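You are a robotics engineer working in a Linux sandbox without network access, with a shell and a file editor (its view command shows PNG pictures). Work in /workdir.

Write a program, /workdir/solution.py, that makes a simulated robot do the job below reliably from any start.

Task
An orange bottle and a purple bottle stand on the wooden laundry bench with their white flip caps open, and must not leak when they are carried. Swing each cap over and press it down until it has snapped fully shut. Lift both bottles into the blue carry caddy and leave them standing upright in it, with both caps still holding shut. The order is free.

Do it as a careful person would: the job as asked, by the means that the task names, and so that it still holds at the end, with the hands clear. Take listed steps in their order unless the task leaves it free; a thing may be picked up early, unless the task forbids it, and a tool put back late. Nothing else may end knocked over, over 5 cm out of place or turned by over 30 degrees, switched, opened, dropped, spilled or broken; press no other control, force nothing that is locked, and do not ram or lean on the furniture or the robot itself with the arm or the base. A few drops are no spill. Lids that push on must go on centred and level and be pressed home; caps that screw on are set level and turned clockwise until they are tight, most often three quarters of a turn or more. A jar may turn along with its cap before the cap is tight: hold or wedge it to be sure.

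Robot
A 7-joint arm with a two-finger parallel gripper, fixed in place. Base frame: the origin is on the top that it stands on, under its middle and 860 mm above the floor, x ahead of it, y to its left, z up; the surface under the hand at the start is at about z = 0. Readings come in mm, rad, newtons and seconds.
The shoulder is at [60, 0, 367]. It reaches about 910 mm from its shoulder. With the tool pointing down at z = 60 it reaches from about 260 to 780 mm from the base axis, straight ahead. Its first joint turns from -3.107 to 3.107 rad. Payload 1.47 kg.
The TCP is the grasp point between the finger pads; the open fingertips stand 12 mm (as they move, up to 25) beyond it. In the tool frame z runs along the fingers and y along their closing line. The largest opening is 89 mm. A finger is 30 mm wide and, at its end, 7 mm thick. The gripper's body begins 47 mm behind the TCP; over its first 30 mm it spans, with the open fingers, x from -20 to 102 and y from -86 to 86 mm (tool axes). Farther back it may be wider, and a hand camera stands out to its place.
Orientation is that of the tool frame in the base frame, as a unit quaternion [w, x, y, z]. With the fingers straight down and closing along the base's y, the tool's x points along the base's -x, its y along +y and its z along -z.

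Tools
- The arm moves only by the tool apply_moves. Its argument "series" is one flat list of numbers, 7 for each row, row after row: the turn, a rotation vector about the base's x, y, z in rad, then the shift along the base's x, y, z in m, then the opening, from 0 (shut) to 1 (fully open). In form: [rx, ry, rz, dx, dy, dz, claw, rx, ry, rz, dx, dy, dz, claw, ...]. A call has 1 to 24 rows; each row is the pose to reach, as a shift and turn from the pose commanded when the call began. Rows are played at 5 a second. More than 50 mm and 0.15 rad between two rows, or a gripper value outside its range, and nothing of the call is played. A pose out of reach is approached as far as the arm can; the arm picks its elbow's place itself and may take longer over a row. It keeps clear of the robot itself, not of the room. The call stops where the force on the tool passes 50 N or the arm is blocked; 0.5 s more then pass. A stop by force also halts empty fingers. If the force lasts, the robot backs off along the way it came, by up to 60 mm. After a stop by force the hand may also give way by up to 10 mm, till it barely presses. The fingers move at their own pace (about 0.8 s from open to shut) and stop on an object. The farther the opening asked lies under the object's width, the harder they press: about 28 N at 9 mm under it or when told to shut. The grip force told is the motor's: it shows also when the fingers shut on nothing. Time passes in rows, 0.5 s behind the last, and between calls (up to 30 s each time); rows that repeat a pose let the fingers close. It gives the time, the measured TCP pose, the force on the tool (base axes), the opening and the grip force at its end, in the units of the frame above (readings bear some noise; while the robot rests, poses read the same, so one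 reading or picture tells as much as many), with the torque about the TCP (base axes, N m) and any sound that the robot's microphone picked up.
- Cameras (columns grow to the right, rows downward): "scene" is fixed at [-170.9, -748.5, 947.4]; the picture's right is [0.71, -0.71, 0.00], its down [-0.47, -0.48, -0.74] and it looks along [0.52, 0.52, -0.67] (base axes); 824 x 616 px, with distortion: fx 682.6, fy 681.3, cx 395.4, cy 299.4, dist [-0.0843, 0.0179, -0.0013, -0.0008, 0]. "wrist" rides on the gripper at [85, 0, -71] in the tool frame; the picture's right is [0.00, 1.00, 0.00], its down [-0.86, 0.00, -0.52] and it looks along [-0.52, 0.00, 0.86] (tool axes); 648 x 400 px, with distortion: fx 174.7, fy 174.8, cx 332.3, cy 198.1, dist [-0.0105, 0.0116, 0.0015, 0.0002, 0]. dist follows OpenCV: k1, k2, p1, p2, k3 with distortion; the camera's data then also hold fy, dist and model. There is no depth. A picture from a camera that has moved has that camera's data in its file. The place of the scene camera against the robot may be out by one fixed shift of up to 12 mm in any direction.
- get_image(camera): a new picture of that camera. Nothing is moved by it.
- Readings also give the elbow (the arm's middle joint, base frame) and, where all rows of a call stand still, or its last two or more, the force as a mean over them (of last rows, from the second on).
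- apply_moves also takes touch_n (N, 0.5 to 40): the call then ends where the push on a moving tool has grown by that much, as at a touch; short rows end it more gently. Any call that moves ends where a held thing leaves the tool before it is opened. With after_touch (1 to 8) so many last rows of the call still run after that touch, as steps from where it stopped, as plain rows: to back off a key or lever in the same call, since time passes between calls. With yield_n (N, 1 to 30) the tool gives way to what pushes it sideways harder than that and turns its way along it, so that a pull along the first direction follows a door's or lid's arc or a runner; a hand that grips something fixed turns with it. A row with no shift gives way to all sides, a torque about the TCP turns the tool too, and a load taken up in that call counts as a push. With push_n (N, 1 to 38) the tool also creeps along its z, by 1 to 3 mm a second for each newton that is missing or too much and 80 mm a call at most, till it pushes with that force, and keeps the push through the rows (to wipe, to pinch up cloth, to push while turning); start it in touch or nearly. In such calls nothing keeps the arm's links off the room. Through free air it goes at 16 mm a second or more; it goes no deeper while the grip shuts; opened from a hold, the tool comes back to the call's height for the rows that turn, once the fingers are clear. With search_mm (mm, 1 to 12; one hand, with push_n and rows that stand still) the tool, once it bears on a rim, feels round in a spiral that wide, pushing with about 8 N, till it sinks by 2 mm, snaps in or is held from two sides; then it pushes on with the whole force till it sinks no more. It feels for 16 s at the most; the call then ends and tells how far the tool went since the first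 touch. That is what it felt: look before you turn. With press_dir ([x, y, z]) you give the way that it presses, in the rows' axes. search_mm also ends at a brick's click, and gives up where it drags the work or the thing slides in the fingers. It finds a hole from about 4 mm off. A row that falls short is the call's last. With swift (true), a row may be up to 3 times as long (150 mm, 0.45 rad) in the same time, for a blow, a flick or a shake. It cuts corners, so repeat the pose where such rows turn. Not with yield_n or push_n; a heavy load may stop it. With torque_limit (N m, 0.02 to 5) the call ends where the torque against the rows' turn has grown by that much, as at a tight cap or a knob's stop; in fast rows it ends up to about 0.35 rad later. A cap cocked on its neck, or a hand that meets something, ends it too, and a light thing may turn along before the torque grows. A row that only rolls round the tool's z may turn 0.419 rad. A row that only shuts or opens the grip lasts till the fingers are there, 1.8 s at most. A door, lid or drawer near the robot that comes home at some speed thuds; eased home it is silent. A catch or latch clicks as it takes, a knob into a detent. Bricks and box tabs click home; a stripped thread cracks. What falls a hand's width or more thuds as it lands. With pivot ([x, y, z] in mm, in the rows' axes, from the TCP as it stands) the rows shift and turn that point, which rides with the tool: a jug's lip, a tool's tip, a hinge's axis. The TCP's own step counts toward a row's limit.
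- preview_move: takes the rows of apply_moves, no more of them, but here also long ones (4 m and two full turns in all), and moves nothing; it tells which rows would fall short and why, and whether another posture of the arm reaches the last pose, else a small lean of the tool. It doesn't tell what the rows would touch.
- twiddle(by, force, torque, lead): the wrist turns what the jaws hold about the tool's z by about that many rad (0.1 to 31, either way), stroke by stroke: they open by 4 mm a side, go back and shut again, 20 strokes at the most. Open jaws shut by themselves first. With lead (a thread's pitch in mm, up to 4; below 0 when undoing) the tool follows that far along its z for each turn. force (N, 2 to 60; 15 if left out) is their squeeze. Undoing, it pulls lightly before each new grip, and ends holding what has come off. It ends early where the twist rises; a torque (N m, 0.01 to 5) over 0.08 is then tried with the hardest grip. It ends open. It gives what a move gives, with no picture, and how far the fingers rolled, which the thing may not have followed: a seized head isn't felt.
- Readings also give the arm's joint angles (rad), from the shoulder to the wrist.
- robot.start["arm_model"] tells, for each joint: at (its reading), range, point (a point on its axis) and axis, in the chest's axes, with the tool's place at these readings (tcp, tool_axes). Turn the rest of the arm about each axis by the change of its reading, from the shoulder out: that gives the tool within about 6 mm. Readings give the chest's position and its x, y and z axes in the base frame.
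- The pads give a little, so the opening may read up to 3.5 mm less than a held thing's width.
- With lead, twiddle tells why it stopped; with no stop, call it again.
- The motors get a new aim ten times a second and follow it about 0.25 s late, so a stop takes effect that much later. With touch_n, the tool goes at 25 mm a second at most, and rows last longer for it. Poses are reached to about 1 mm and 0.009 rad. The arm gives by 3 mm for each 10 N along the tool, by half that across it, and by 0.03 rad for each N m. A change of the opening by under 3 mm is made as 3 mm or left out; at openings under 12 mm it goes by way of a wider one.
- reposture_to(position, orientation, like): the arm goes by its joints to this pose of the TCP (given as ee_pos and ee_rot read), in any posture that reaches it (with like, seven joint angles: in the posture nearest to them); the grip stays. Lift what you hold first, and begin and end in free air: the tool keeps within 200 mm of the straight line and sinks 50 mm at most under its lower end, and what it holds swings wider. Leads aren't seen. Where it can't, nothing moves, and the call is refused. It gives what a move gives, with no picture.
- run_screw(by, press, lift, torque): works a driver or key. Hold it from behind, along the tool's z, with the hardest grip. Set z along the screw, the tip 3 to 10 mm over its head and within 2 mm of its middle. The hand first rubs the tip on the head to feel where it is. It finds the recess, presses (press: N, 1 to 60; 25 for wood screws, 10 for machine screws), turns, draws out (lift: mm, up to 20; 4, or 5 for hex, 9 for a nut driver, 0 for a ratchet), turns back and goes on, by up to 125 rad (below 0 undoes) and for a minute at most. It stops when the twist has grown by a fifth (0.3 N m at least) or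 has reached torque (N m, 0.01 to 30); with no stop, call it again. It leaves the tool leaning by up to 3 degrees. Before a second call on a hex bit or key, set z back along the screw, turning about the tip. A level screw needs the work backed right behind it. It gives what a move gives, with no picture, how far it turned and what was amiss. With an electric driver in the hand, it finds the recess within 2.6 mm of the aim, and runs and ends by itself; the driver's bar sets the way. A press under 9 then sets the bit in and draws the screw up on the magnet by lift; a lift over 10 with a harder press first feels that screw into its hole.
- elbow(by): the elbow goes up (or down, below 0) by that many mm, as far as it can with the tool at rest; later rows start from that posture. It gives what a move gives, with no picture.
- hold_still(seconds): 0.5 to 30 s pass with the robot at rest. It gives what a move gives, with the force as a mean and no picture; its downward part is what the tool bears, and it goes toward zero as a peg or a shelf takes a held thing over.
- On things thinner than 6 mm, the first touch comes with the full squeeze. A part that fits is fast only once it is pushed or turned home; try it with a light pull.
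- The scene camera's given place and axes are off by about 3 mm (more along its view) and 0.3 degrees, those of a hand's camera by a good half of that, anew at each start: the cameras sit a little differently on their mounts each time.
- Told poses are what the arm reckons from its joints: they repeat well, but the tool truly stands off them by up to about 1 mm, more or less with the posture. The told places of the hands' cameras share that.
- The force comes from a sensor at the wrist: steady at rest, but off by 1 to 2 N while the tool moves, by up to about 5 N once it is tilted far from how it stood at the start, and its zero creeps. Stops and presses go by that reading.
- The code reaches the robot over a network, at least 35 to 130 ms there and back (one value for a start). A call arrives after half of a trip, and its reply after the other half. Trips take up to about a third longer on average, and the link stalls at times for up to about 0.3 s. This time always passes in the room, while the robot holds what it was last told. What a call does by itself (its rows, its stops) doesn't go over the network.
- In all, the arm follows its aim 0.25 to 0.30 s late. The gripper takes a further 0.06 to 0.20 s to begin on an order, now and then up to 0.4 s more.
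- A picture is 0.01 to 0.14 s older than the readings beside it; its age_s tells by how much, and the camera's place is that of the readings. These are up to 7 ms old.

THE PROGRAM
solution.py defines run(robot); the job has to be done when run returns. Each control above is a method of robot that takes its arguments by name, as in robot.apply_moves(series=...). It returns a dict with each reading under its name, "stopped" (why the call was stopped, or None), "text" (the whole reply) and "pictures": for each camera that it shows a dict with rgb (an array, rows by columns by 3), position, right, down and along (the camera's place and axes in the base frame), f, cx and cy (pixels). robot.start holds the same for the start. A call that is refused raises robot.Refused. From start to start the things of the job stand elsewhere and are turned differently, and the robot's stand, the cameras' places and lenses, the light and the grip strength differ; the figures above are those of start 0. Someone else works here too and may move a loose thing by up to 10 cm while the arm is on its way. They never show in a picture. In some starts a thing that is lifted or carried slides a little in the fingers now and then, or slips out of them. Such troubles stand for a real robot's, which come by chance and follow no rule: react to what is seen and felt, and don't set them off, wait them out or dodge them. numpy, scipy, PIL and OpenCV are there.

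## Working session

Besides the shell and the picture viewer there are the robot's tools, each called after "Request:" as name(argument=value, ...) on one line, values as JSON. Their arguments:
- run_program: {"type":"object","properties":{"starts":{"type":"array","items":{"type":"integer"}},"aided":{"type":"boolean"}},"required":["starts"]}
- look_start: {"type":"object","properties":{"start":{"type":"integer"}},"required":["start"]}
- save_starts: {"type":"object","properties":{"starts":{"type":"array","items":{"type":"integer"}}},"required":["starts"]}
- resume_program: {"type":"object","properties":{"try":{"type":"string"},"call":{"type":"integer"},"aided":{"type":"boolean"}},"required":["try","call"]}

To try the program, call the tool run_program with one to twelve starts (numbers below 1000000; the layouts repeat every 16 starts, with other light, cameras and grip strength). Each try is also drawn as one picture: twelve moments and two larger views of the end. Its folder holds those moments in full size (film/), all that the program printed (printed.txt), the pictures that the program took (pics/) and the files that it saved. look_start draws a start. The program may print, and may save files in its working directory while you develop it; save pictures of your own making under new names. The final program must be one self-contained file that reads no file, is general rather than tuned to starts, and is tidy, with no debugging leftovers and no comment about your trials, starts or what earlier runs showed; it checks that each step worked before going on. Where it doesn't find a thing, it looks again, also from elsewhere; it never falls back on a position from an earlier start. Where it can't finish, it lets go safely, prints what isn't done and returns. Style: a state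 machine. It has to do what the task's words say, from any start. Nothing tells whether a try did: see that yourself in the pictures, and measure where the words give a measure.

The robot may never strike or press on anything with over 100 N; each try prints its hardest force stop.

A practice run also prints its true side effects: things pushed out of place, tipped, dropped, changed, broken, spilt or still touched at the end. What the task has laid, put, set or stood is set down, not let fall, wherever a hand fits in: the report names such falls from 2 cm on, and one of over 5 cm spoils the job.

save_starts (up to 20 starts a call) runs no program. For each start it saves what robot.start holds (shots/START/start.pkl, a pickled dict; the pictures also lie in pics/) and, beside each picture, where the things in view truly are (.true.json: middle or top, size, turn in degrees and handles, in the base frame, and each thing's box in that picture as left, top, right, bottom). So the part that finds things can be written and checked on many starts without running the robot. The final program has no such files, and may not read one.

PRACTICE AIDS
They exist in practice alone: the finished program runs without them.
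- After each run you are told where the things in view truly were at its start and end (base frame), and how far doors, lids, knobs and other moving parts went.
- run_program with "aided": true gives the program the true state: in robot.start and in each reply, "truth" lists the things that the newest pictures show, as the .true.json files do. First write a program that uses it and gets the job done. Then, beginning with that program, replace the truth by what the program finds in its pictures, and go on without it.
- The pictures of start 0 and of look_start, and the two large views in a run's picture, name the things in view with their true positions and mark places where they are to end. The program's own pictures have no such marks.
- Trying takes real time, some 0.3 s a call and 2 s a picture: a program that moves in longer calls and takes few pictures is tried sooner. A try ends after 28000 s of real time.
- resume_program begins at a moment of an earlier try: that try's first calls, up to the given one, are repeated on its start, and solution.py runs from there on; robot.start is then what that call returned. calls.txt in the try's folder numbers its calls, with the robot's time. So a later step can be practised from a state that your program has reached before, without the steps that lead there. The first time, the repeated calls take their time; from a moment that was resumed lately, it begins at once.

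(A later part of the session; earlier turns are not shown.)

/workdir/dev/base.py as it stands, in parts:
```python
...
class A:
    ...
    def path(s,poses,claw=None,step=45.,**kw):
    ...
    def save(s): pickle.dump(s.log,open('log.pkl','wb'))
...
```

```bash
cd /workdir; cmp solution.py dev/old/clean_v1.py && echo same; ls runs | tail -15; for s in 101 103 105 108 109 110 111; do echo "== $s"; cat runs/036_start$s/printed.txt; ls runs/036_start$s; done
```

```text
same
035_start1012
035_start1013
035_start1015
036_start100
036_start101
036_start102
036_start103
036_start104
036_start105
036_start106
036_start107
036_start108
036_start109
036_start110
036_start111
== 101
calls.txt
film
film.png
pics
printed.txt
solution.py
== 103
calls.txt
film
film.png
pics
printed.txt
solution.py
== 105
calls.txt
film
film.png
pics
printed.txt
solution.py
== 108
Not done as asked: the orange bottle fell into the caddy instead of being set down.
calls.txt
film
film.png
pics
printed.txt
solution.py
== 109
calls.txt
film
film.png
pics
printed.txt
solution.py
== 110
calls.txt
film
film.png
pics
printed.txt
solution.py
== 111
calls.txt
film
film.png
pics
printed.txt
solution.py
```

```bash
cd /workdir; cat runs/036_start108/calls.txt | cut -c1-200 | head -150
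```

```text
1 0.1 s get_image
2 2.1 s apply_moves
3 6.3 s reposture_to
4 6.4 s preview_move
5 8.4 s apply_moves
6 8.6 s get_image
7 8.8 s get_image
8 9.1 s get_image
9 11.4 s get_image
10 12.7 s preview_move
11 14.4 s apply_moves
12 14.5 s get_image
13 15.2 s preview_move
14 17.1 s apply_moves
15 19.2 s apply_moves
16 19.4 s get_image
17 21.1 s apply_moves
18 23.4 s apply_moves
19 27.0 s apply_moves
20 29.7 s apply_moves
21 31.0 s apply_moves
22 32.5 s apply_moves
23 32.6 s preview_move
24 34.8 s apply_moves
25 35.0 s get_image
26 35.6 s preview_move
27 37.4 s apply_moves
28 37.5 s get_image
29 38.2 s preview_move
30 39.9 s apply_moves
31 41.6 s apply_moves
32 41.8 s get_image
33 43.4 s apply_moves
34 45.5 s apply_moves
35 49.2 s apply_moves
36 51.7 s apply_moves
37 52.9 s apply_moves
38 54.4 s apply_moves
39 54.5 s preview_move
40 56.2 s apply_moves
41 56.3 s get_image
42 57.0 s preview_move
43 59.4 s apply_moves
44 59.5 s get_image
45 60.9 s preview_move
46 62.7 s apply_moves
47 66.8 s apply_moves
48 67.0 s get_image
49 67.2 s get_image
50 71.1 s apply_moves
51 72.7 s apply_moves
52 75.2 s preview_move
53 76.4 s apply_moves
54 76.5 s get_image
55 78.2 s apply_moves
56 79.1 s apply_moves
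57 81.0 s apply_moves
58 81.1 s preview_move
59 83.9 s apply_moves
60 84.0 s get_image
61 84.3 s get_image
62 84.6 s preview_move
63 86.2 s apply_moves
64 87.1 s apply_moves
65 87.2 s get_image
66 87.8 s preview_move
67 89.6 s apply_moves
68 89.8 s get_image
69 90.4 s preview_move
70 92.3 s apply_moves
71 94.5 s apply_moves
72 94.6 s get_image
73 96.1 s apply_moves
74 98.2 s apply_moves
75 99.8 s apply_moves
76 102.6 s apply_moves
77 103.9 s apply_moves
78 105.3 s apply_moves
79 105.5 s preview_move
80 107.5 s apply_moves
81 107.7 s get_image
82 108.9 s preview_move
83 111.2 s apply_moves
84 114.7 s apply_moves
85 114.8 s get_image
86 115.0 s get_image
87 118.9 s apply_moves
88 120.7 s apply_moves
89 123.3 s preview_move
90 124.5 s apply_moves
91 124.6 s get_image
92 126.5 s apply_moves
93 127.6 s apply_moves
94 129.6 s apply_moves
95 129.8 s preview_move
96 133.0 s apply_moves
97 133.1 s get_image
98 133.3 s get_image
99 133.7 s preview_move
100 135.3 s apply_moves
101 135.5 s get_image
102 136.1 s preview_move
103 138.8 s apply_moves
104 140.9 s apply_moves
105 141.0 s get_image
106 142.5 s apply_moves
107 144.6 s apply_moves
108 146.2 s apply_moves
109 148.9 s apply_moves
110 150.2 s apply_moves
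111 151.6 s apply_moves
112 151.8 s preview_move
113 154.7 s apply_moves
114 154.8 s get_image
115 155.5 s preview_move
116 157.4 s apply_moves
117 157.5 s get_image
118 158.9 s preview_move
119 161.0 s apply_moves
120 164.0 s apply_moves
121 164.1 s get_image
122 164.4 s get_image
123 168.2 s apply_moves
124 170.1 s apply_moves
125 173.3 s preview_move
126 175.3 s apply_moves
127 175.4 s get_image
128 178.5 s apply_moves
129 179.8 s apply_moves
130 181.7 s apply_moves
131 181.8 s preview_move
132 185.4 s apply_moves
133 185.5 s get_image
134 185.8 s get_image
135 186.1 s preview_move
136 187.7 s apply_moves
137 188.6 s apply_moves
138 188.7 s get_image
139 189.5 s preview_move
140 192.3 s apply_moves
141 195.6 s apply_moves
142 195.7 s get_image
143 197.2 s apply_moves
144 199.3 s apply_moves
145 200.8 s apply_moves
146 204.1 s apply_moves
147 205.3 s apply_moves
148 206.8 s apply_moves
149 206.9 s preview_move
150 210.0 s apply_moves
```

View /workdir/runs/036_start108/film.png

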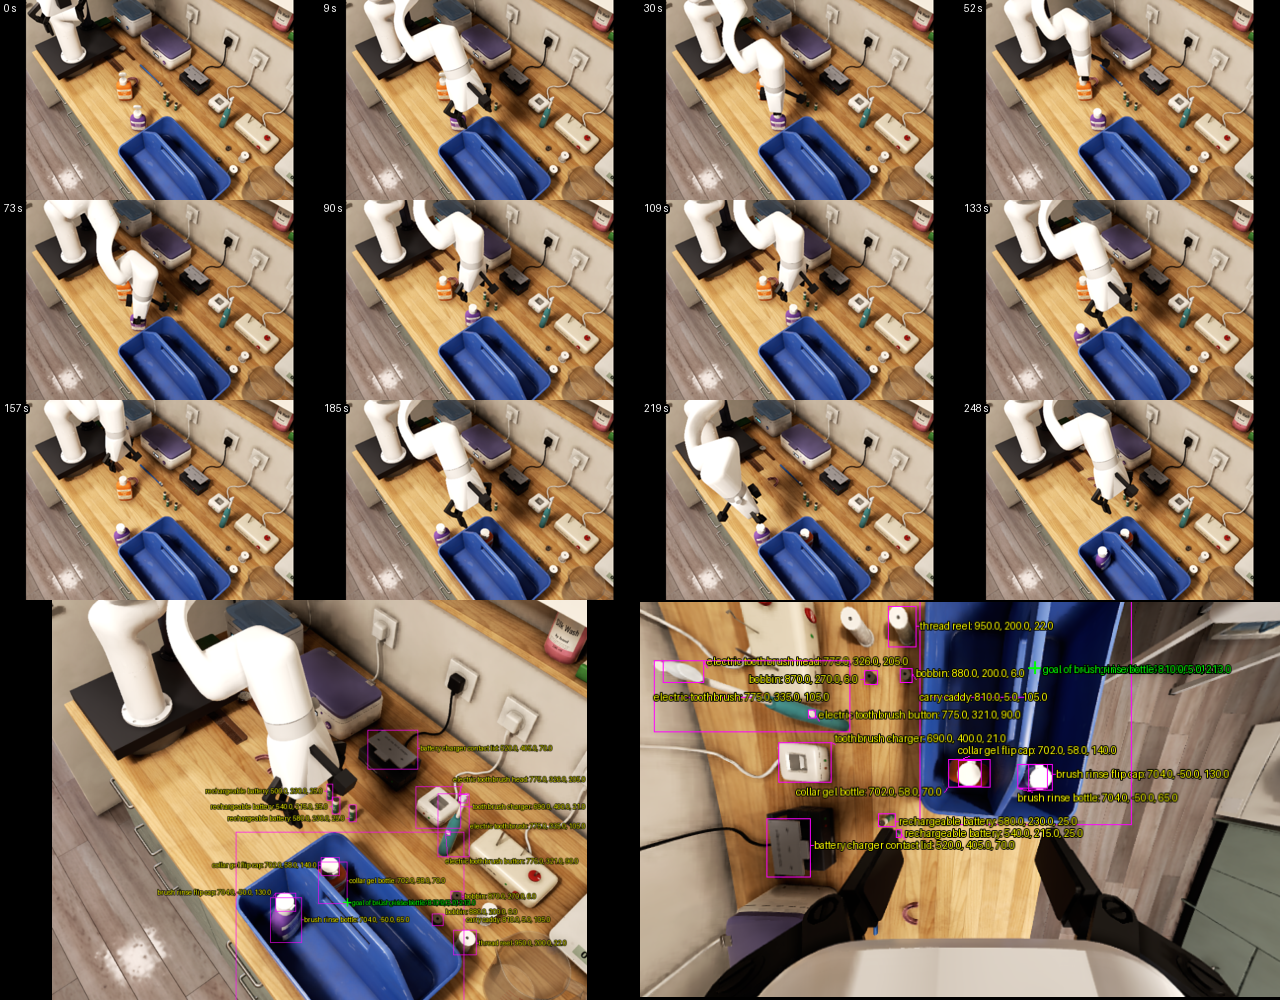

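```bash
cd /workdir; ls runs/036_start108/pics | grep png | tr '\n' ' '; echo; sed -n 150,220p runs/036_start108/calls.txt | tr '\n' ';'; echo; cat dev/p5_job.py
```

```text
000_scene.png 000_wrist.png 001_scene.png 007_wrist.png 008_scene.png 009_scene.png 010_scene.png 013_wrist.png 018_wrist.png 030_wrist.png 033_wrist.png 038_wrist.png 049_wrist.png 053_wrist.png 058_scene.png 059_wrist.png 065_scene.png 072_wrist.png 073_scene.png 077_wrist.png 081_wrist.png 085_wrist.png 096_wrist.png 101_scene.png 102_wrist.png 108_scene.png 115_wrist.png 116_scene.png 119_wrist.png 124_wrist.png 134_wrist.png 138_wrist.png 142_scene.png 143_wrist.png 149_scene.png 156_wrist.png 157_scene.png 161_wrist.png 166_wrist.png 177_wrist.png 180_wrist.png 185_scene.png 186_wrist.png 191_scene.png 198_wrist.png 202_wrist.png 
150 210.0 s apply_moves;151 211.2 s apply_moves;152 211.3 s get_image;153 212.5 s preview_move;154 214.0 s apply_moves;155 214.1 s get_image;156 215.3 s preview_move;157 218.6 s apply_moves;158 221.9 s apply_moves;159 222.1 s get_image;160 222.3 s get_image;161 226.1 s apply_moves;162 227.9 s apply_moves;163 230.0 s preview_move;164 231.1 s apply_moves;165 231.2 s get_image;166 234.2 s apply_moves;167 237.0 s apply_moves;168 238.6 s apply_moves;169 240.1 s apply_moves;170 240.3 s preview_move;171 243.3 s apply_moves;172 243.4 s get_image;173 244.2 s preview_move;174 245.4 s apply_moves;175 245.5 s get_image;176 247.7 s apply_moves;
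# ---------------------------------------------------------------- the job

class State(Enum):
    START = auto()
    CHOOSE = auto()
    UNWIND = auto()
    FIND_CADDY = auto()
    MEASURE_CADDY = auto()
    SEARCH = auto()
    INSPECT = auto()
    FOLD_CAP = auto()
    PRESS_CAP = auto()
    STAND_UP = auto()
    DRAG = auto()
    SWING_UP = auto()
    STROKE_UP = auto()
    GRIP = auto()
    CARRY = auto()
    PUT_BACK = auto()
    FINISH = auto()
    DONE = auto()


MOST_TRIES = {State.SEARCH: 8, State.INSPECT: 40, State.FOLD_CAP: 8, State.STAND_UP: 10, State.SWING_UP: 8,
              State.STROKE_UP: 5, State.GRIP: 10}
GOOD_MATCH = 0.3
CHECKING_HEIGHT, FEELING_HEIGHT = 44.0, 42.0
SMALL_SLIDE, SLIDE_TO_COLLAR = 22.0, 28.0
SLIGHT_DRIFT, LARGE_DRIFT = 0.9, 1.9


class Job:
    """Each state does one step and names the next; every step is followed by a fresh look."""

    def __init__(self, robot):
        self.robot = robot
        self.arm = Arm(robot)
        self.caddy = Caddy()
        self.bottles = make_bottles()
        self.bottle = None          # the one that is being worked on
        self.direction = None       # bearing of the work area from the shoulder
        self.grip_pose = None       # where the bottle in the hand was taken
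        self.grip_width = 0.0
        self.fell_short = False     # a pose was out of reach since the arm was last unwound
        self.recent_views = deque(maxlen=10)
        self.tries = Counter()

    def run(self):
        state = State.START
        while state is not State.DONE:
            try:
                state = getattr(self, state.name.lower())()
            except self.robot.Refused:
                state = self.after_refusal(state)

    def after_refusal(self, state):
        self.forget_views()
        if state is State.FINISH:
            return State.DONE
        if self.grip_pose is not None:
            return State.FINISH if state is State.PUT_BACK else State.PUT_BACK
        return State.CHOOSE

    # ---- what is known

    def things(self):
        return [Stand, *(thing for thing in (self.caddy, *self.bottles) if thing.pos is not None)]

    def obstacles(self):
        return [thing for thing in self.things() if thing is not self.bottle]

    def clutter(self):
        return Clutter(self.recent_views, self.bottle, self.caddy)

    def lacks(self, bottle):
        """What is still to be done about a bottle."""
        if bottle.pos is None:
            return ["was not found"]
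        wrong = (("is not known to have its cap snapped shut", not bottle.sealed),
                 ("is not upright", not bottle.upright),
                 ("is not in the caddy", not self.caddy.contains(bottle.middle)))
        return [text for text, applies in wrong if applies]

    def in_work_area(self, point):
        along, aside, _ = (point - SHOULDER) @ about_z(self.direction)
        return -100 < along < 1100 and abs(aside) < 360

    def forget_views(self):
        for bottle in self.bottles:
            bottle.views = []

    def move_caddy(self, seen):
        for bottle in self.bottles:
            if self.caddy.pos is not None and bottle.pos is not None and self.caddy.contains(bottle.middle):
                turn = about_z(wrap(2 * (yaw_of(seen.rot) - yaw_of(self.caddy.rot))) / 2)
                bottle.pos, bottle.rot = seen.pos + turn @ (bottle.pos - self.caddy.pos), turn @ bottle.rot
        self.caddy.pos, self.caddy.rot = seen.pos, seen.rot

    def take_in(self, seen, view, in_place):
        """Believe a close view of the bottle; a new place or a new tilt has to be seen a second time."""
        bottle = self.bottle
        same_tilt = seen.rot[:, 2] @ bottle.rot[:, 2] > np.cos(rad(14))
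        bottle.pos, bottle.rot, bottle.flap = seen.pos, seen.rot, seen.flap
        if in_place and (bottle.upright or same_tilt):
            bottle.shaken |= not bottle.upright
            in_doubt = bottle.upright and (bottle.shaken or self.caddy.contains(bottle.middle))
            if bottle.snapped and in_doubt and BottleFit(bottle, [view]).flap_stands_open():
                bottle.snapped = False
            else:
                bottle.views = [view]

    # ---- looking and moving

    def look(self, camera="wrist"):
        self.recent_views.append(View(self.arm.picture(camera), camera == "wrist"))
        return self.recent_views[-1]

    def look_round(self):
        """Views from where the hand is, then from one lookout after the other."""
        yield self.look("scene")
        yield self.look()
        for pose in lookouts(self.direction):
            if self.travel(pose[None]) is not None:
                yield self.look()
                yield self.look("scene")

    def still_there(self, bottle):
        """Take one more look; if it agrees with the last, refine the bottle's place from both."""
        view = self.look()
        seen = BottleFit(bottle, [view]).as_known()
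        marks = bottle.outline if bottle.upright else np.array([0 * UP, bottle.height * UP])
        if seen.match < GOOD_MATCH - 0.1 or seen.offset(bottle, marks) > (16 if bottle.upright else 22):
            bottle.views = []
            return False
        bottle.views = [*bottle.views[:1], view]
        seen = BottleFit(bottle, bottle.views).as_known()
        bottle.pos, bottle.rot, bottle.flap = seen.pos, seen.rot, seen.flap
        return True

    def others_have_moved(self):
        """Check in the scene camera that the caddy and the other bottle are still where they were."""
        view = self.look("scene")
        if self.tries["moved"] >= 5:
            return False
        seen = fit_caddy(view, [self.caddy.place])
        self.caddy.measured = seen.match < GOOD_MATCH or seen.offset(self.caddy.in_scene, Caddy.TUB) < 15
        gone = [thing for thing in self.obstacles()
                if thing in self.bottles and view.bare(np.array([thing.middle, thing.top])).min() > 0.7]
        for bottle in gone:
            bottle.pos, bottle.views = None, []
        moved = bool(gone) or not self.caddy.measured
        self.tries["moved"] += moved
        return moved

    def reachable(self, poses, onward, points, obstacles, heights):
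        """The index of the first pose that the arm can go to and on from, and the route to above it."""
        for index, (pose, more) in enumerate(zip(poses, onward)):
            for height in heights:
                for path in sorted(routes(self.arm.pose, pose, points, obstacles, height), key=effort):
                    if self.arm.reaches(np.vstack([path, pose, more])):
                        return index, path
        return None, None

    def travel(self, poses, onward=None, opening=FULL_OPENING):
        """Take the empty hand to the first pose in reach; gives its index, or None."""
        arm = self.arm
        index, path = self.reachable(poses, poses if onward is None else onward, hand_points(FULL_OPENING),
                                     self.things(), (TRAVEL_HEIGHT, TRAVEL_HEIGHT - 50))
        if index is None:
            self.fell_short = True
            return None
        arm.claw = np.broadcast_to(opening, len(poses))[index] / FULL_OPENING
        if arm.follow(path, 45) and (path[-1, 2] < poses[index, 2] + 3 or arm.move(poses[index], 10, touch_n=6)):
            return index
        arm.rise(60)
        self.caddy.measured = False
        self.forget_views()
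        return None

    def take(self, pose, widest):
        """Go on to a grip and close on the bottle; back off unless it is felt between the fingers."""
        arm = self.arm
        hover, opening = arm.pose, arm.claw * FULL_OPENING
        self.forget_views()
        arm.move(pose, 10, touch_n=5)
        if np.linalg.norm(arm.pos - pose[:3]) < 12:
            arm.set_opening(GRIP_OPENING)
            if self.holding() and arm.opening < widest + 7:
                self.grip_pose, self.grip_width = arm.pose, arm.opening
                return True
            arm.set_opening(opening)
        arm.move(hover, 20)
        return False

    def line_up(self, plan, opening):
        """Go to the start of a planned path, look again from there and plan anew; gives the rest of it, or None."""
        for second_look in (True, False):
            paths = plan()
            index = self.travel(paths[:, 0], paths, opening)
            if index is None or second_look and not self.still_there(self.bottle):
                return None
        return paths[index, 1:]

    def stroke(self, plan, force):
        """Press the shut fingertips on the bottle and draw it along; gives how far they went."""
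        arm, shift = self.arm, np.zeros(3)
        path = self.line_up(plan, 0)
        if path is None:
            return shift
        self.forget_views()
        on_top, *onward = path
        arm.move(shifted(on_top, -14 * UP), 10, touch_n=force / 2 + 1)
        if abs(arm.pos[2] - on_top[2]) < 13:
            arm.follow(arm.pose + onward - on_top, force, push_n=force, press_dir=[0, 0, -1])
            shift = (arm.pos - on_top[:3]) * [1, 1, 0]
        arm.rise(15, 5)
        arm.rise(95)
        return shift

    def hand_and_load(self):
        return np.vstack([hand_points(self.arm.opening), held_points(self.bottle.outline, self.bottle, self.grip_pose)])

    def holding(self):
        return self.arm.opening > self.arm.claw * FULL_OPENING + 4

    def new_slide(self):
        """How far the bottle has sunk since the last check if the fingers have had to close on its collar."""
        if not self.holding() or self.arm.opening > self.grip_width - 3.5:
            return 0.0
        self.grip_pose, self.grip_width = shifted(self.grip_pose, UP * SLIDE_TO_COLLAR), self.arm.opening
        self.bottle.shaken = True
        return SLIDE_TO_COLLAR

    def set_down(self, pose):
        """Lower the bottle, which may have slid in the fingers, till it is felt to stand."""
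        arm = self.arm
        if arm.pos[2] > pose[2] + FEELING_HEIGHT + 5 and arm.opening > 2 * CAP_RADIUS + 2.5:
            arm.move(shifted(pose, UP * FEELING_HEIGHT), 25)
        if not self.holding():
            return False
        touched = not arm.move(shifted(pose, -18 * UP), 8, touch_n=4)
        return arm.pos[2] < pose[2] + self.new_slide() + SMALL_SLIDE and touched and self.holding()

    def note_place(self):
        """Note where the bottle is now that the hand has set it down."""
        bottle, turn = self.bottle, self.arm.rot @ hand_axes(self.grip_pose).T
        bottle.pos, bottle.rot = self.arm.pos + turn @ (bottle.pos - self.grip_pose[:3]), turn @ bottle.rot
        if bottle.rot[2, 2] > np.cos(rad(15)):
            bottle.pos[2], bottle.rot = Caddy.FLOOR * self.caddy.contains(bottle.pos), about_z(bottle.yaw)

    def let_go(self, opening):
        """Open, and draw the fingers back along their length."""
        self.grip_pose = None
        self.arm.set_opening(opening)
        back = -self.arm.rot[:, 2] if abs(self.arm.pose[4]) > rad(45) else UP
        self.arm.move(shifted(self.arm.pose, back * RETREAT), 20)

    def leave_here(self, height):
        """Set the bottle down straight below the hand, which holds it on the ground at this height, and let go."""
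        self.set_down(np.r_[self.arm.pos[:2], height, self.arm.pose[3:]])
        if not self.holding():
            return self.lost_it()
        self.note_place()
        self.let_go(self.grip_width + 14)
        return State.CHOOSE

    def lost_it(self):
        """The bottle left the fingers: look for it below the hand first, and doubt its cap."""
        bottle, self.grip_pose = self.bottle, None
        bottle.pos, bottle.rot = self.arm.pos * [1, 1, 0], np.eye(3)
        bottle.fell, bottle.shaken, bottle.rightings, bottle.blocked_leans = True, True, 0, []
        self.recent_views.clear()
        self.caddy.measured = False
        self.arm.rise_to(260)
        self.arm.set_opening(FULL_OPENING)
        return State.CHOOSE

    # ---- the states

    def start(self):
        seen = find_caddy([self.look("scene")])
        if seen:
            self.move_caddy(seen)
        self.direction = from_shoulder(np.r_[seen.pos if seen else self.arm.pos, 0, 0])[1]
        home = lookouts(self.direction)[0]
        self.arm.move(np.r_[home[:3], self.arm.pose[3:]])
        self.arm.unwind(home)
        return State.CHOOSE

    def choose(self):
        if self.arm.drift > (SLIGHT_DRIFT if self.fell_short else LARGE_DRIFT) and self.tries[State.UNWIND] < 24:
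            return State.UNWIND
        if not self.caddy.measured:
            self.tries[State.MEASURE_CADDY] += 1
            if self.tries[State.MEASURE_CADDY] > 15:
                return State.FINISH
            return State.FIND_CADDY if self.caddy.pos is None else State.MEASURE_CADDY
        waiting = [bottle for bottle in self.bottles
                   if not bottle.given_up and (self.lacks(bottle) or not bottle.views)]
        if not waiting:
            return State.FINISH
        bottle = self.bottle = min(waiting, key=self.urgency)
        if bottle.pos is None:
            state = State.SEARCH
        elif not bottle.views:
            state = State.INSPECT
        elif bottle.lying:
            state = State.STAND_UP
        elif not bottle.upright:
            state = self.way_to_right(bottle)
        else:
            state = State.GRIP if bottle.sealed else State.FOLD_CAP
        bottle.tries[state] += 1
        bottle.given_up = bottle.tries[state] > MOST_TRIES[state]
        return State.CHOOSE if bottle.given_up else state

    def urgency(self, bottle):
        """First know where both are and check the last step; then the caps; then carry, the nearer one first."""
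        if bottle.pos is None:
            return (False,)
        unchecked = bottle is self.bottle and not bottle.views
        order = self.caddy.distance(bottle.middle) // 40 if bottle.sealed else bottle is not self.bottle
        return (True, not unchecked, not self.lacks(bottle), bottle.sealed, bottle.tries[State.GRIP] // 2, order,
                bottle is not self.bottle)

    def way_to_right(self, bottle):
        """The ways to deal with a leaning bottle, taken in turn."""
        in_caddy = self.caddy.contains(bottle.middle)
        ways = [State.SWING_UP, State.SWING_UP if in_caddy else State.STAND_UP, State.STROKE_UP]
        bottle.rightings += 1
        return ways[(bottle.rightings - 1) % len(ways)]

    def unwind(self):
        """Take the hand high over the bench and bring the joints back to mid range."""
        home = lookouts(self.direction)[self.tries[State.UNWIND] % 3]
        self.tries[State.UNWIND] += 1
        if self.travel(home[None]) is None:
            self.arm.rise_to(home[2])
        self.arm.unwind(home)
        self.fell_short = False
        return State.CHOOSE

    def find_caddy(self):
        for view in self.look_round():
            seen = find_caddy([view])
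            if seen:
                self.move_caddy(seen)
                self.direction = from_shoulder(np.r_[seen.pos, 0, 0])[1]
                break
        return State.CHOOSE

    def measure_caddy(self):
        if self.travel(caddy_viewing_poses(self.caddy)) is not None:
            seen = find_caddy([self.look()])
            if seen is None:
                self.caddy.pos = None
            else:
                self.caddy.measured = np.linalg.norm(seen.pos - self.caddy.pos) < 45
                self.move_caddy(seen)
                self.caddy.in_scene = fit_caddy(self.look("scene"), [self.caddy.place])
        return State.CHOOSE

    def search(self):
        bottle = self.bottle
        least = 0.2 if bottle.tries[State.SEARCH] < 3 else -0.3
        for view in self.look_round():
            for seen in find_bottle(bottle, view, self.caddy):
                new = all(np.linalg.norm(seen.pos - lead) > 40 for lead in bottle.false_leads)
                if seen.match > least and new and self.in_work_area(seen.pos):
                    bottle.pos, bottle.rot, bottle.flap = seen.pos, seen.rot, seen.flap
                    return State.CHOOSE
        bottle.false_leads = []
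        return State.CHOOSE

    def inspect(self):
        bottle = self.bottle
        poses = viewing_poses(bottle, self.obstacles())
        for view in list(self.recent_views)[-1:]:
            as_before = np.linalg.norm(carried(poses, HAND_CAMERA)[:, 0] - view.origin, axis=1) < 45
            poses = poses[np.argsort(as_before, kind="stable")]
        for _ in range(3):
            index = self.travel(poses)
            if index is None:
                break
            view = self.look()
            sightings = [(np.linalg.norm(seen.middle(bottle) - bottle.middle), seen)
                         for seen in find_bottle(bottle, view, self.caddy)
                         if seen.match > GOOD_MATCH and self.in_work_area(seen.pos)]
            if sightings:
                moved, seen = max(sightings, key=lambda pair: pair[1].match - pair[0] / 500)
                self.take_in(seen, view, moved < 45)
                return State.CHOOSE
            poses = poses[np.argsort(abs(wrap(poses[:, 3] - poses[index, 3])) < rad(45), kind="stable")]
        bottle.false_leads.append(bottle.pos)
        bottle.pos = None
        return State.CHOOSE

    def fold_cap(self):
        bottle, arm = self.bottle, self.arm
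        paths = sweep_paths(bottle, self.obstacles())[2 * (bottle.tries[State.FOLD_CAP] // 3):]
        hovers = paths[:, 0].copy()
        hovers[:, :3] = bottle.pos + UP * (bottle.height + 80)
        index = self.travel(hovers, paths)
        if index is None or not self.still_there(bottle):
            return State.CHOOSE
        path = sweep_path(bottle, *paths[index, 0, 3:])
        self.forget_views()
        arm.claw, arm.heard = 0.0, ""
        if arm.move(path[0], 12) and arm.move(path[1], 10, touch_n=6):
            arm.follow(path[2:], 4, touch_n=6)
            if np.linalg.norm(arm.pos - path[-1, :3]) < 12:
                return State.PRESS_CAP
        arm.rise(50, 12)
        return State.CHOOSE

    def press_cap(self):
        bottle, arm = self.bottle, self.arm
        above = sweep_path(bottle, *arm.pose[3:])[-1]
        for force in PRESS_FORCES:
            arm.move(shifted(above, -UP * (12 + 0.6 * force)), 2.5, touch_n=force)
            flap_top = arm.pos[2] - above[2] + 14
            arm.rise(8, 4)
            if "click" in arm.heard:
                bottle.snap_force = force
            bottle.snapped = force >= bottle.snap_force and -3 < flap_top < FLAP_THICKNESS + 3
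            if bottle.snapped or flap_top <= -3:
                break
        if bottle.snapped:
            bottle.flap, bottle.shaken = 0.0, False
        arm.rise(45, 15)
        return State.CHOOSE

    def stand_up(self):
        bottle, arm = self.bottle, self.arm
        if self.caddy.contains(bottle.middle):
            bottle.given_up = True          # the hand does not fit down to the caddy's floor
            return State.CHOOSE
        self.look("scene")
        clutter = self.clutter()
        grips, cost = fallen_grasps(bottle, self.direction, self.obstacles(), clutter)
        if cost.min(initial=np.inf) > 25 and bottle.tries[State.DRAG] < 3:
            return State.DRAG
        if arm.drift > SLIGHT_DRIFT:
            self.unwind()
        index = self.travel(drawn_back(grips, FALLEN_APPROACH), grips)
        if index is None:
            return State.DRAG
        if not self.still_there(bottle):
            return State.CHOOSE
        grip = fallen_grasp(bottle, grips[index, 4])
        spots = varied(*standing_spots(bottle, grip, self.direction, self.obstacles(), clutter))[0]
        if not self.take(grip, 2 * HALF_WIDTH):
            bottle.blocked_leans.append(grip[4])
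            return State.CHOOSE
        clear = drawn_back(spots, RETREAT)
        ways_out = np.stack([clear, shifted(clear, UP * TRAVEL_HEIGHT)], axis=1)
        index, path = self.reachable(spots, ways_out, self.hand_and_load(), [*self.obstacles(), clutter],
                                     (SKIM_HEIGHT,))
        if index is None or not (arm.follow(path, 30) and self.set_down(spots[index])):
            return State.PUT_BACK
        self.note_place()
        self.let_go(FULL_OPENING)
        return State.CHOOSE

    def drag(self):
        bottle, clutter = self.bottle, self.clutter()
        bottle.tries[State.DRAG] += 1
        if bottle.views:
            shift = self.stroke(lambda: dragging_strokes(bottle, self.direction, self.obstacles(), clutter), 8)
            bottle.pos, bottle.blocked_leans = bottle.pos + shift, []
        return State.CHOOSE

    def swing_up(self):
        bottle = self.bottle
        path = self.line_up(lambda: righting_swings(bottle, self.obstacles()), PINCH_OPENING)
        if path is None or not self.take(path[0], 2 * CAP_RADIUS):
            return State.CHOOSE
        self.arm.follow(self.arm.pose + path[1:] - path[0], 6)
        return self.leave_here(righted(bottle, self.grip_pose)[0])

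    def stroke_up(self):
        bottle, clutter = self.bottle, self.clutter()
        shift = self.stroke(lambda: righting_strokes(bottle, self.obstacles(), clutter), 4)
        bottle.pos = bottle.pos + shift / 2
        return State.CHOOSE

    def grip(self):
        bottle = self.bottle
        grips, openings = (options[bottle.useless_grips:] for options in grasps(bottle, self.caddy, self.obstacles()))
        index = self.travel(shifted(grips, UP * 75), grips, openings)
        top, yaw = bottle.top, bottle.yaw
        if index is None or self.others_have_moved() or not self.still_there(bottle):
            return State.CHOOSE
        correction = np.r_[bottle.top - top, wrap(bottle.yaw - yaw), 0]
        return State.CARRY if self.take(grips[index] + correction, 2 * HALF_DEPTH) else State.CHOOSE

    def carry(self):
        bottle, arm = self.bottle, self.arm
        clutter, blocked = self.clutter(), []
        for _ in range(3):
            plans = carry_plans(bottle, self.grip_pose, arm.pose, self.hand_and_load(), self.caddy, self.obstacles(),
                                clutter)
            spot, path = next(((spot, path) for spot, path in plans
                               if all(np.linalg.norm(spot[:2] - other[:2]) > 10 for other in blocked)
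                               and arm.reaches([*path, spot])), (None, None))
            if spot is None:
                break
            path = in_steps([arm.pose, *path], 6)
            check = np.argmax(path[:, 2] > self.grip_pose[2] + CHECKING_HEIGHT)
            lifted = arm.follow(path[:check + 1], CARRY_STEP)
            if self.new_slide() or lifted and self.others_have_moved():
                return State.PUT_BACK
            descent = in_steps([path[-1], shifted(spot, UP * FEELING_HEIGHT)], CARRY_STEP)
            if not (lifted and arm.play(np.vstack([in_steps(path[check:], CARRY_STEP), path[-1], descent]))):
                break
            if self.set_down(shifted(spot, UP * self.new_slide())):
                self.note_place()
                self.let_go(RELEASE_OPENING)
                bottle.fell = False
                return State.CHOOSE
            if not self.holding():
                break
            blocked.append(spot)
        bottle.useless_grips += self.holding()
        return State.PUT_BACK

    def put_back(self):
        """Stand a bottle that cannot be carried on right here if it is low over the bench, else where it was."""
        bottle, arm = self.bottle, self.arm
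        self.new_slide()
        *aside, height = arm.pos - self.grip_pose[:3]
        low = bottle.upright and height < CHECKING_HEIGHT + 10 and not self.caddy.contains(arm.pos)
        if self.holding() and not low and np.hypot(*aside) > 10:
            obstacles = [*self.obstacles(), self.clutter()]
            least = SKIM_HEIGHT if self.caddy.measured else CARRY_HEIGHT + 30
            arm.follow(route([arm.pose, self.grip_pose], self.hand_and_load(), obstacles, least), 30)
        return self.leave_here(self.grip_pose[2])

    def finish(self):
        if self.caddy.pos is None:
            print("Not done: the caddy was not found.")
        for bottle in self.bottles if self.caddy.pos is not None else ():
            if self.lacks(bottle):
                print(f"Not done: the {bottle.colour} bottle {' and '.join(self.lacks(bottle))}.")
            elif bottle.fell:
                print(f"Not done as asked: the {bottle.colour} bottle fell into the caddy instead of being set down.")
        if self.grip_pose is not None:
            self.arm.move(shifted(self.arm.pose, UP * (20 - self.arm.pos[2])), 8, touch_n=4)
            self.let_go(FULL_OPENING)
        self.arm.rise_to(300)
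        return State.DONE


def run(robot):
    Job(robot).run()
```

```bash
cd /workdir; cat > /tmp/strip.py <<'EOF'
import sys,glob,os
from PIL import Image, ImageDraw
s=sys.argv[1]
fs=sorted(glob.glob(f'runs/{s}/pics/*_wrist.png')+glob.glob(f'runs/{s}/pics/*_scene.png'))
fs=[f for f in fs if f.endswith('scene.png')]
W,H=320,240
cols=5
rows=(len(fs)+cols-1)//cols
im=Image.new('RGB',(W*cols,H*rows))
for i,f in enumerate(fs):
    a=Image.open(f).convert('RGB').crop((100,100,740,580)).resize((W,H))
    ImageDraw.Draw(a).text((3,3),os.path.basename(f),fill=(255,255,0))
    im.paste(a,((i%cols)*W,(i//cols)*H))
im.save(f'/tmp/{s}_scenes.png')
EOF
for s in 101 103 105 109 110 111; do python3 /tmp/strip.py 036_start$s; done; ls /tmp/036*
```

```text
/tmp/036_start101_scenes.png
/tmp/036_start103_scenes.png
/tmp/036_start105_scenes.png
/tmp/036_start109_scenes.png
/tmp/036_start110_scenes.png
/tmp/036_start111_scenes.png
```

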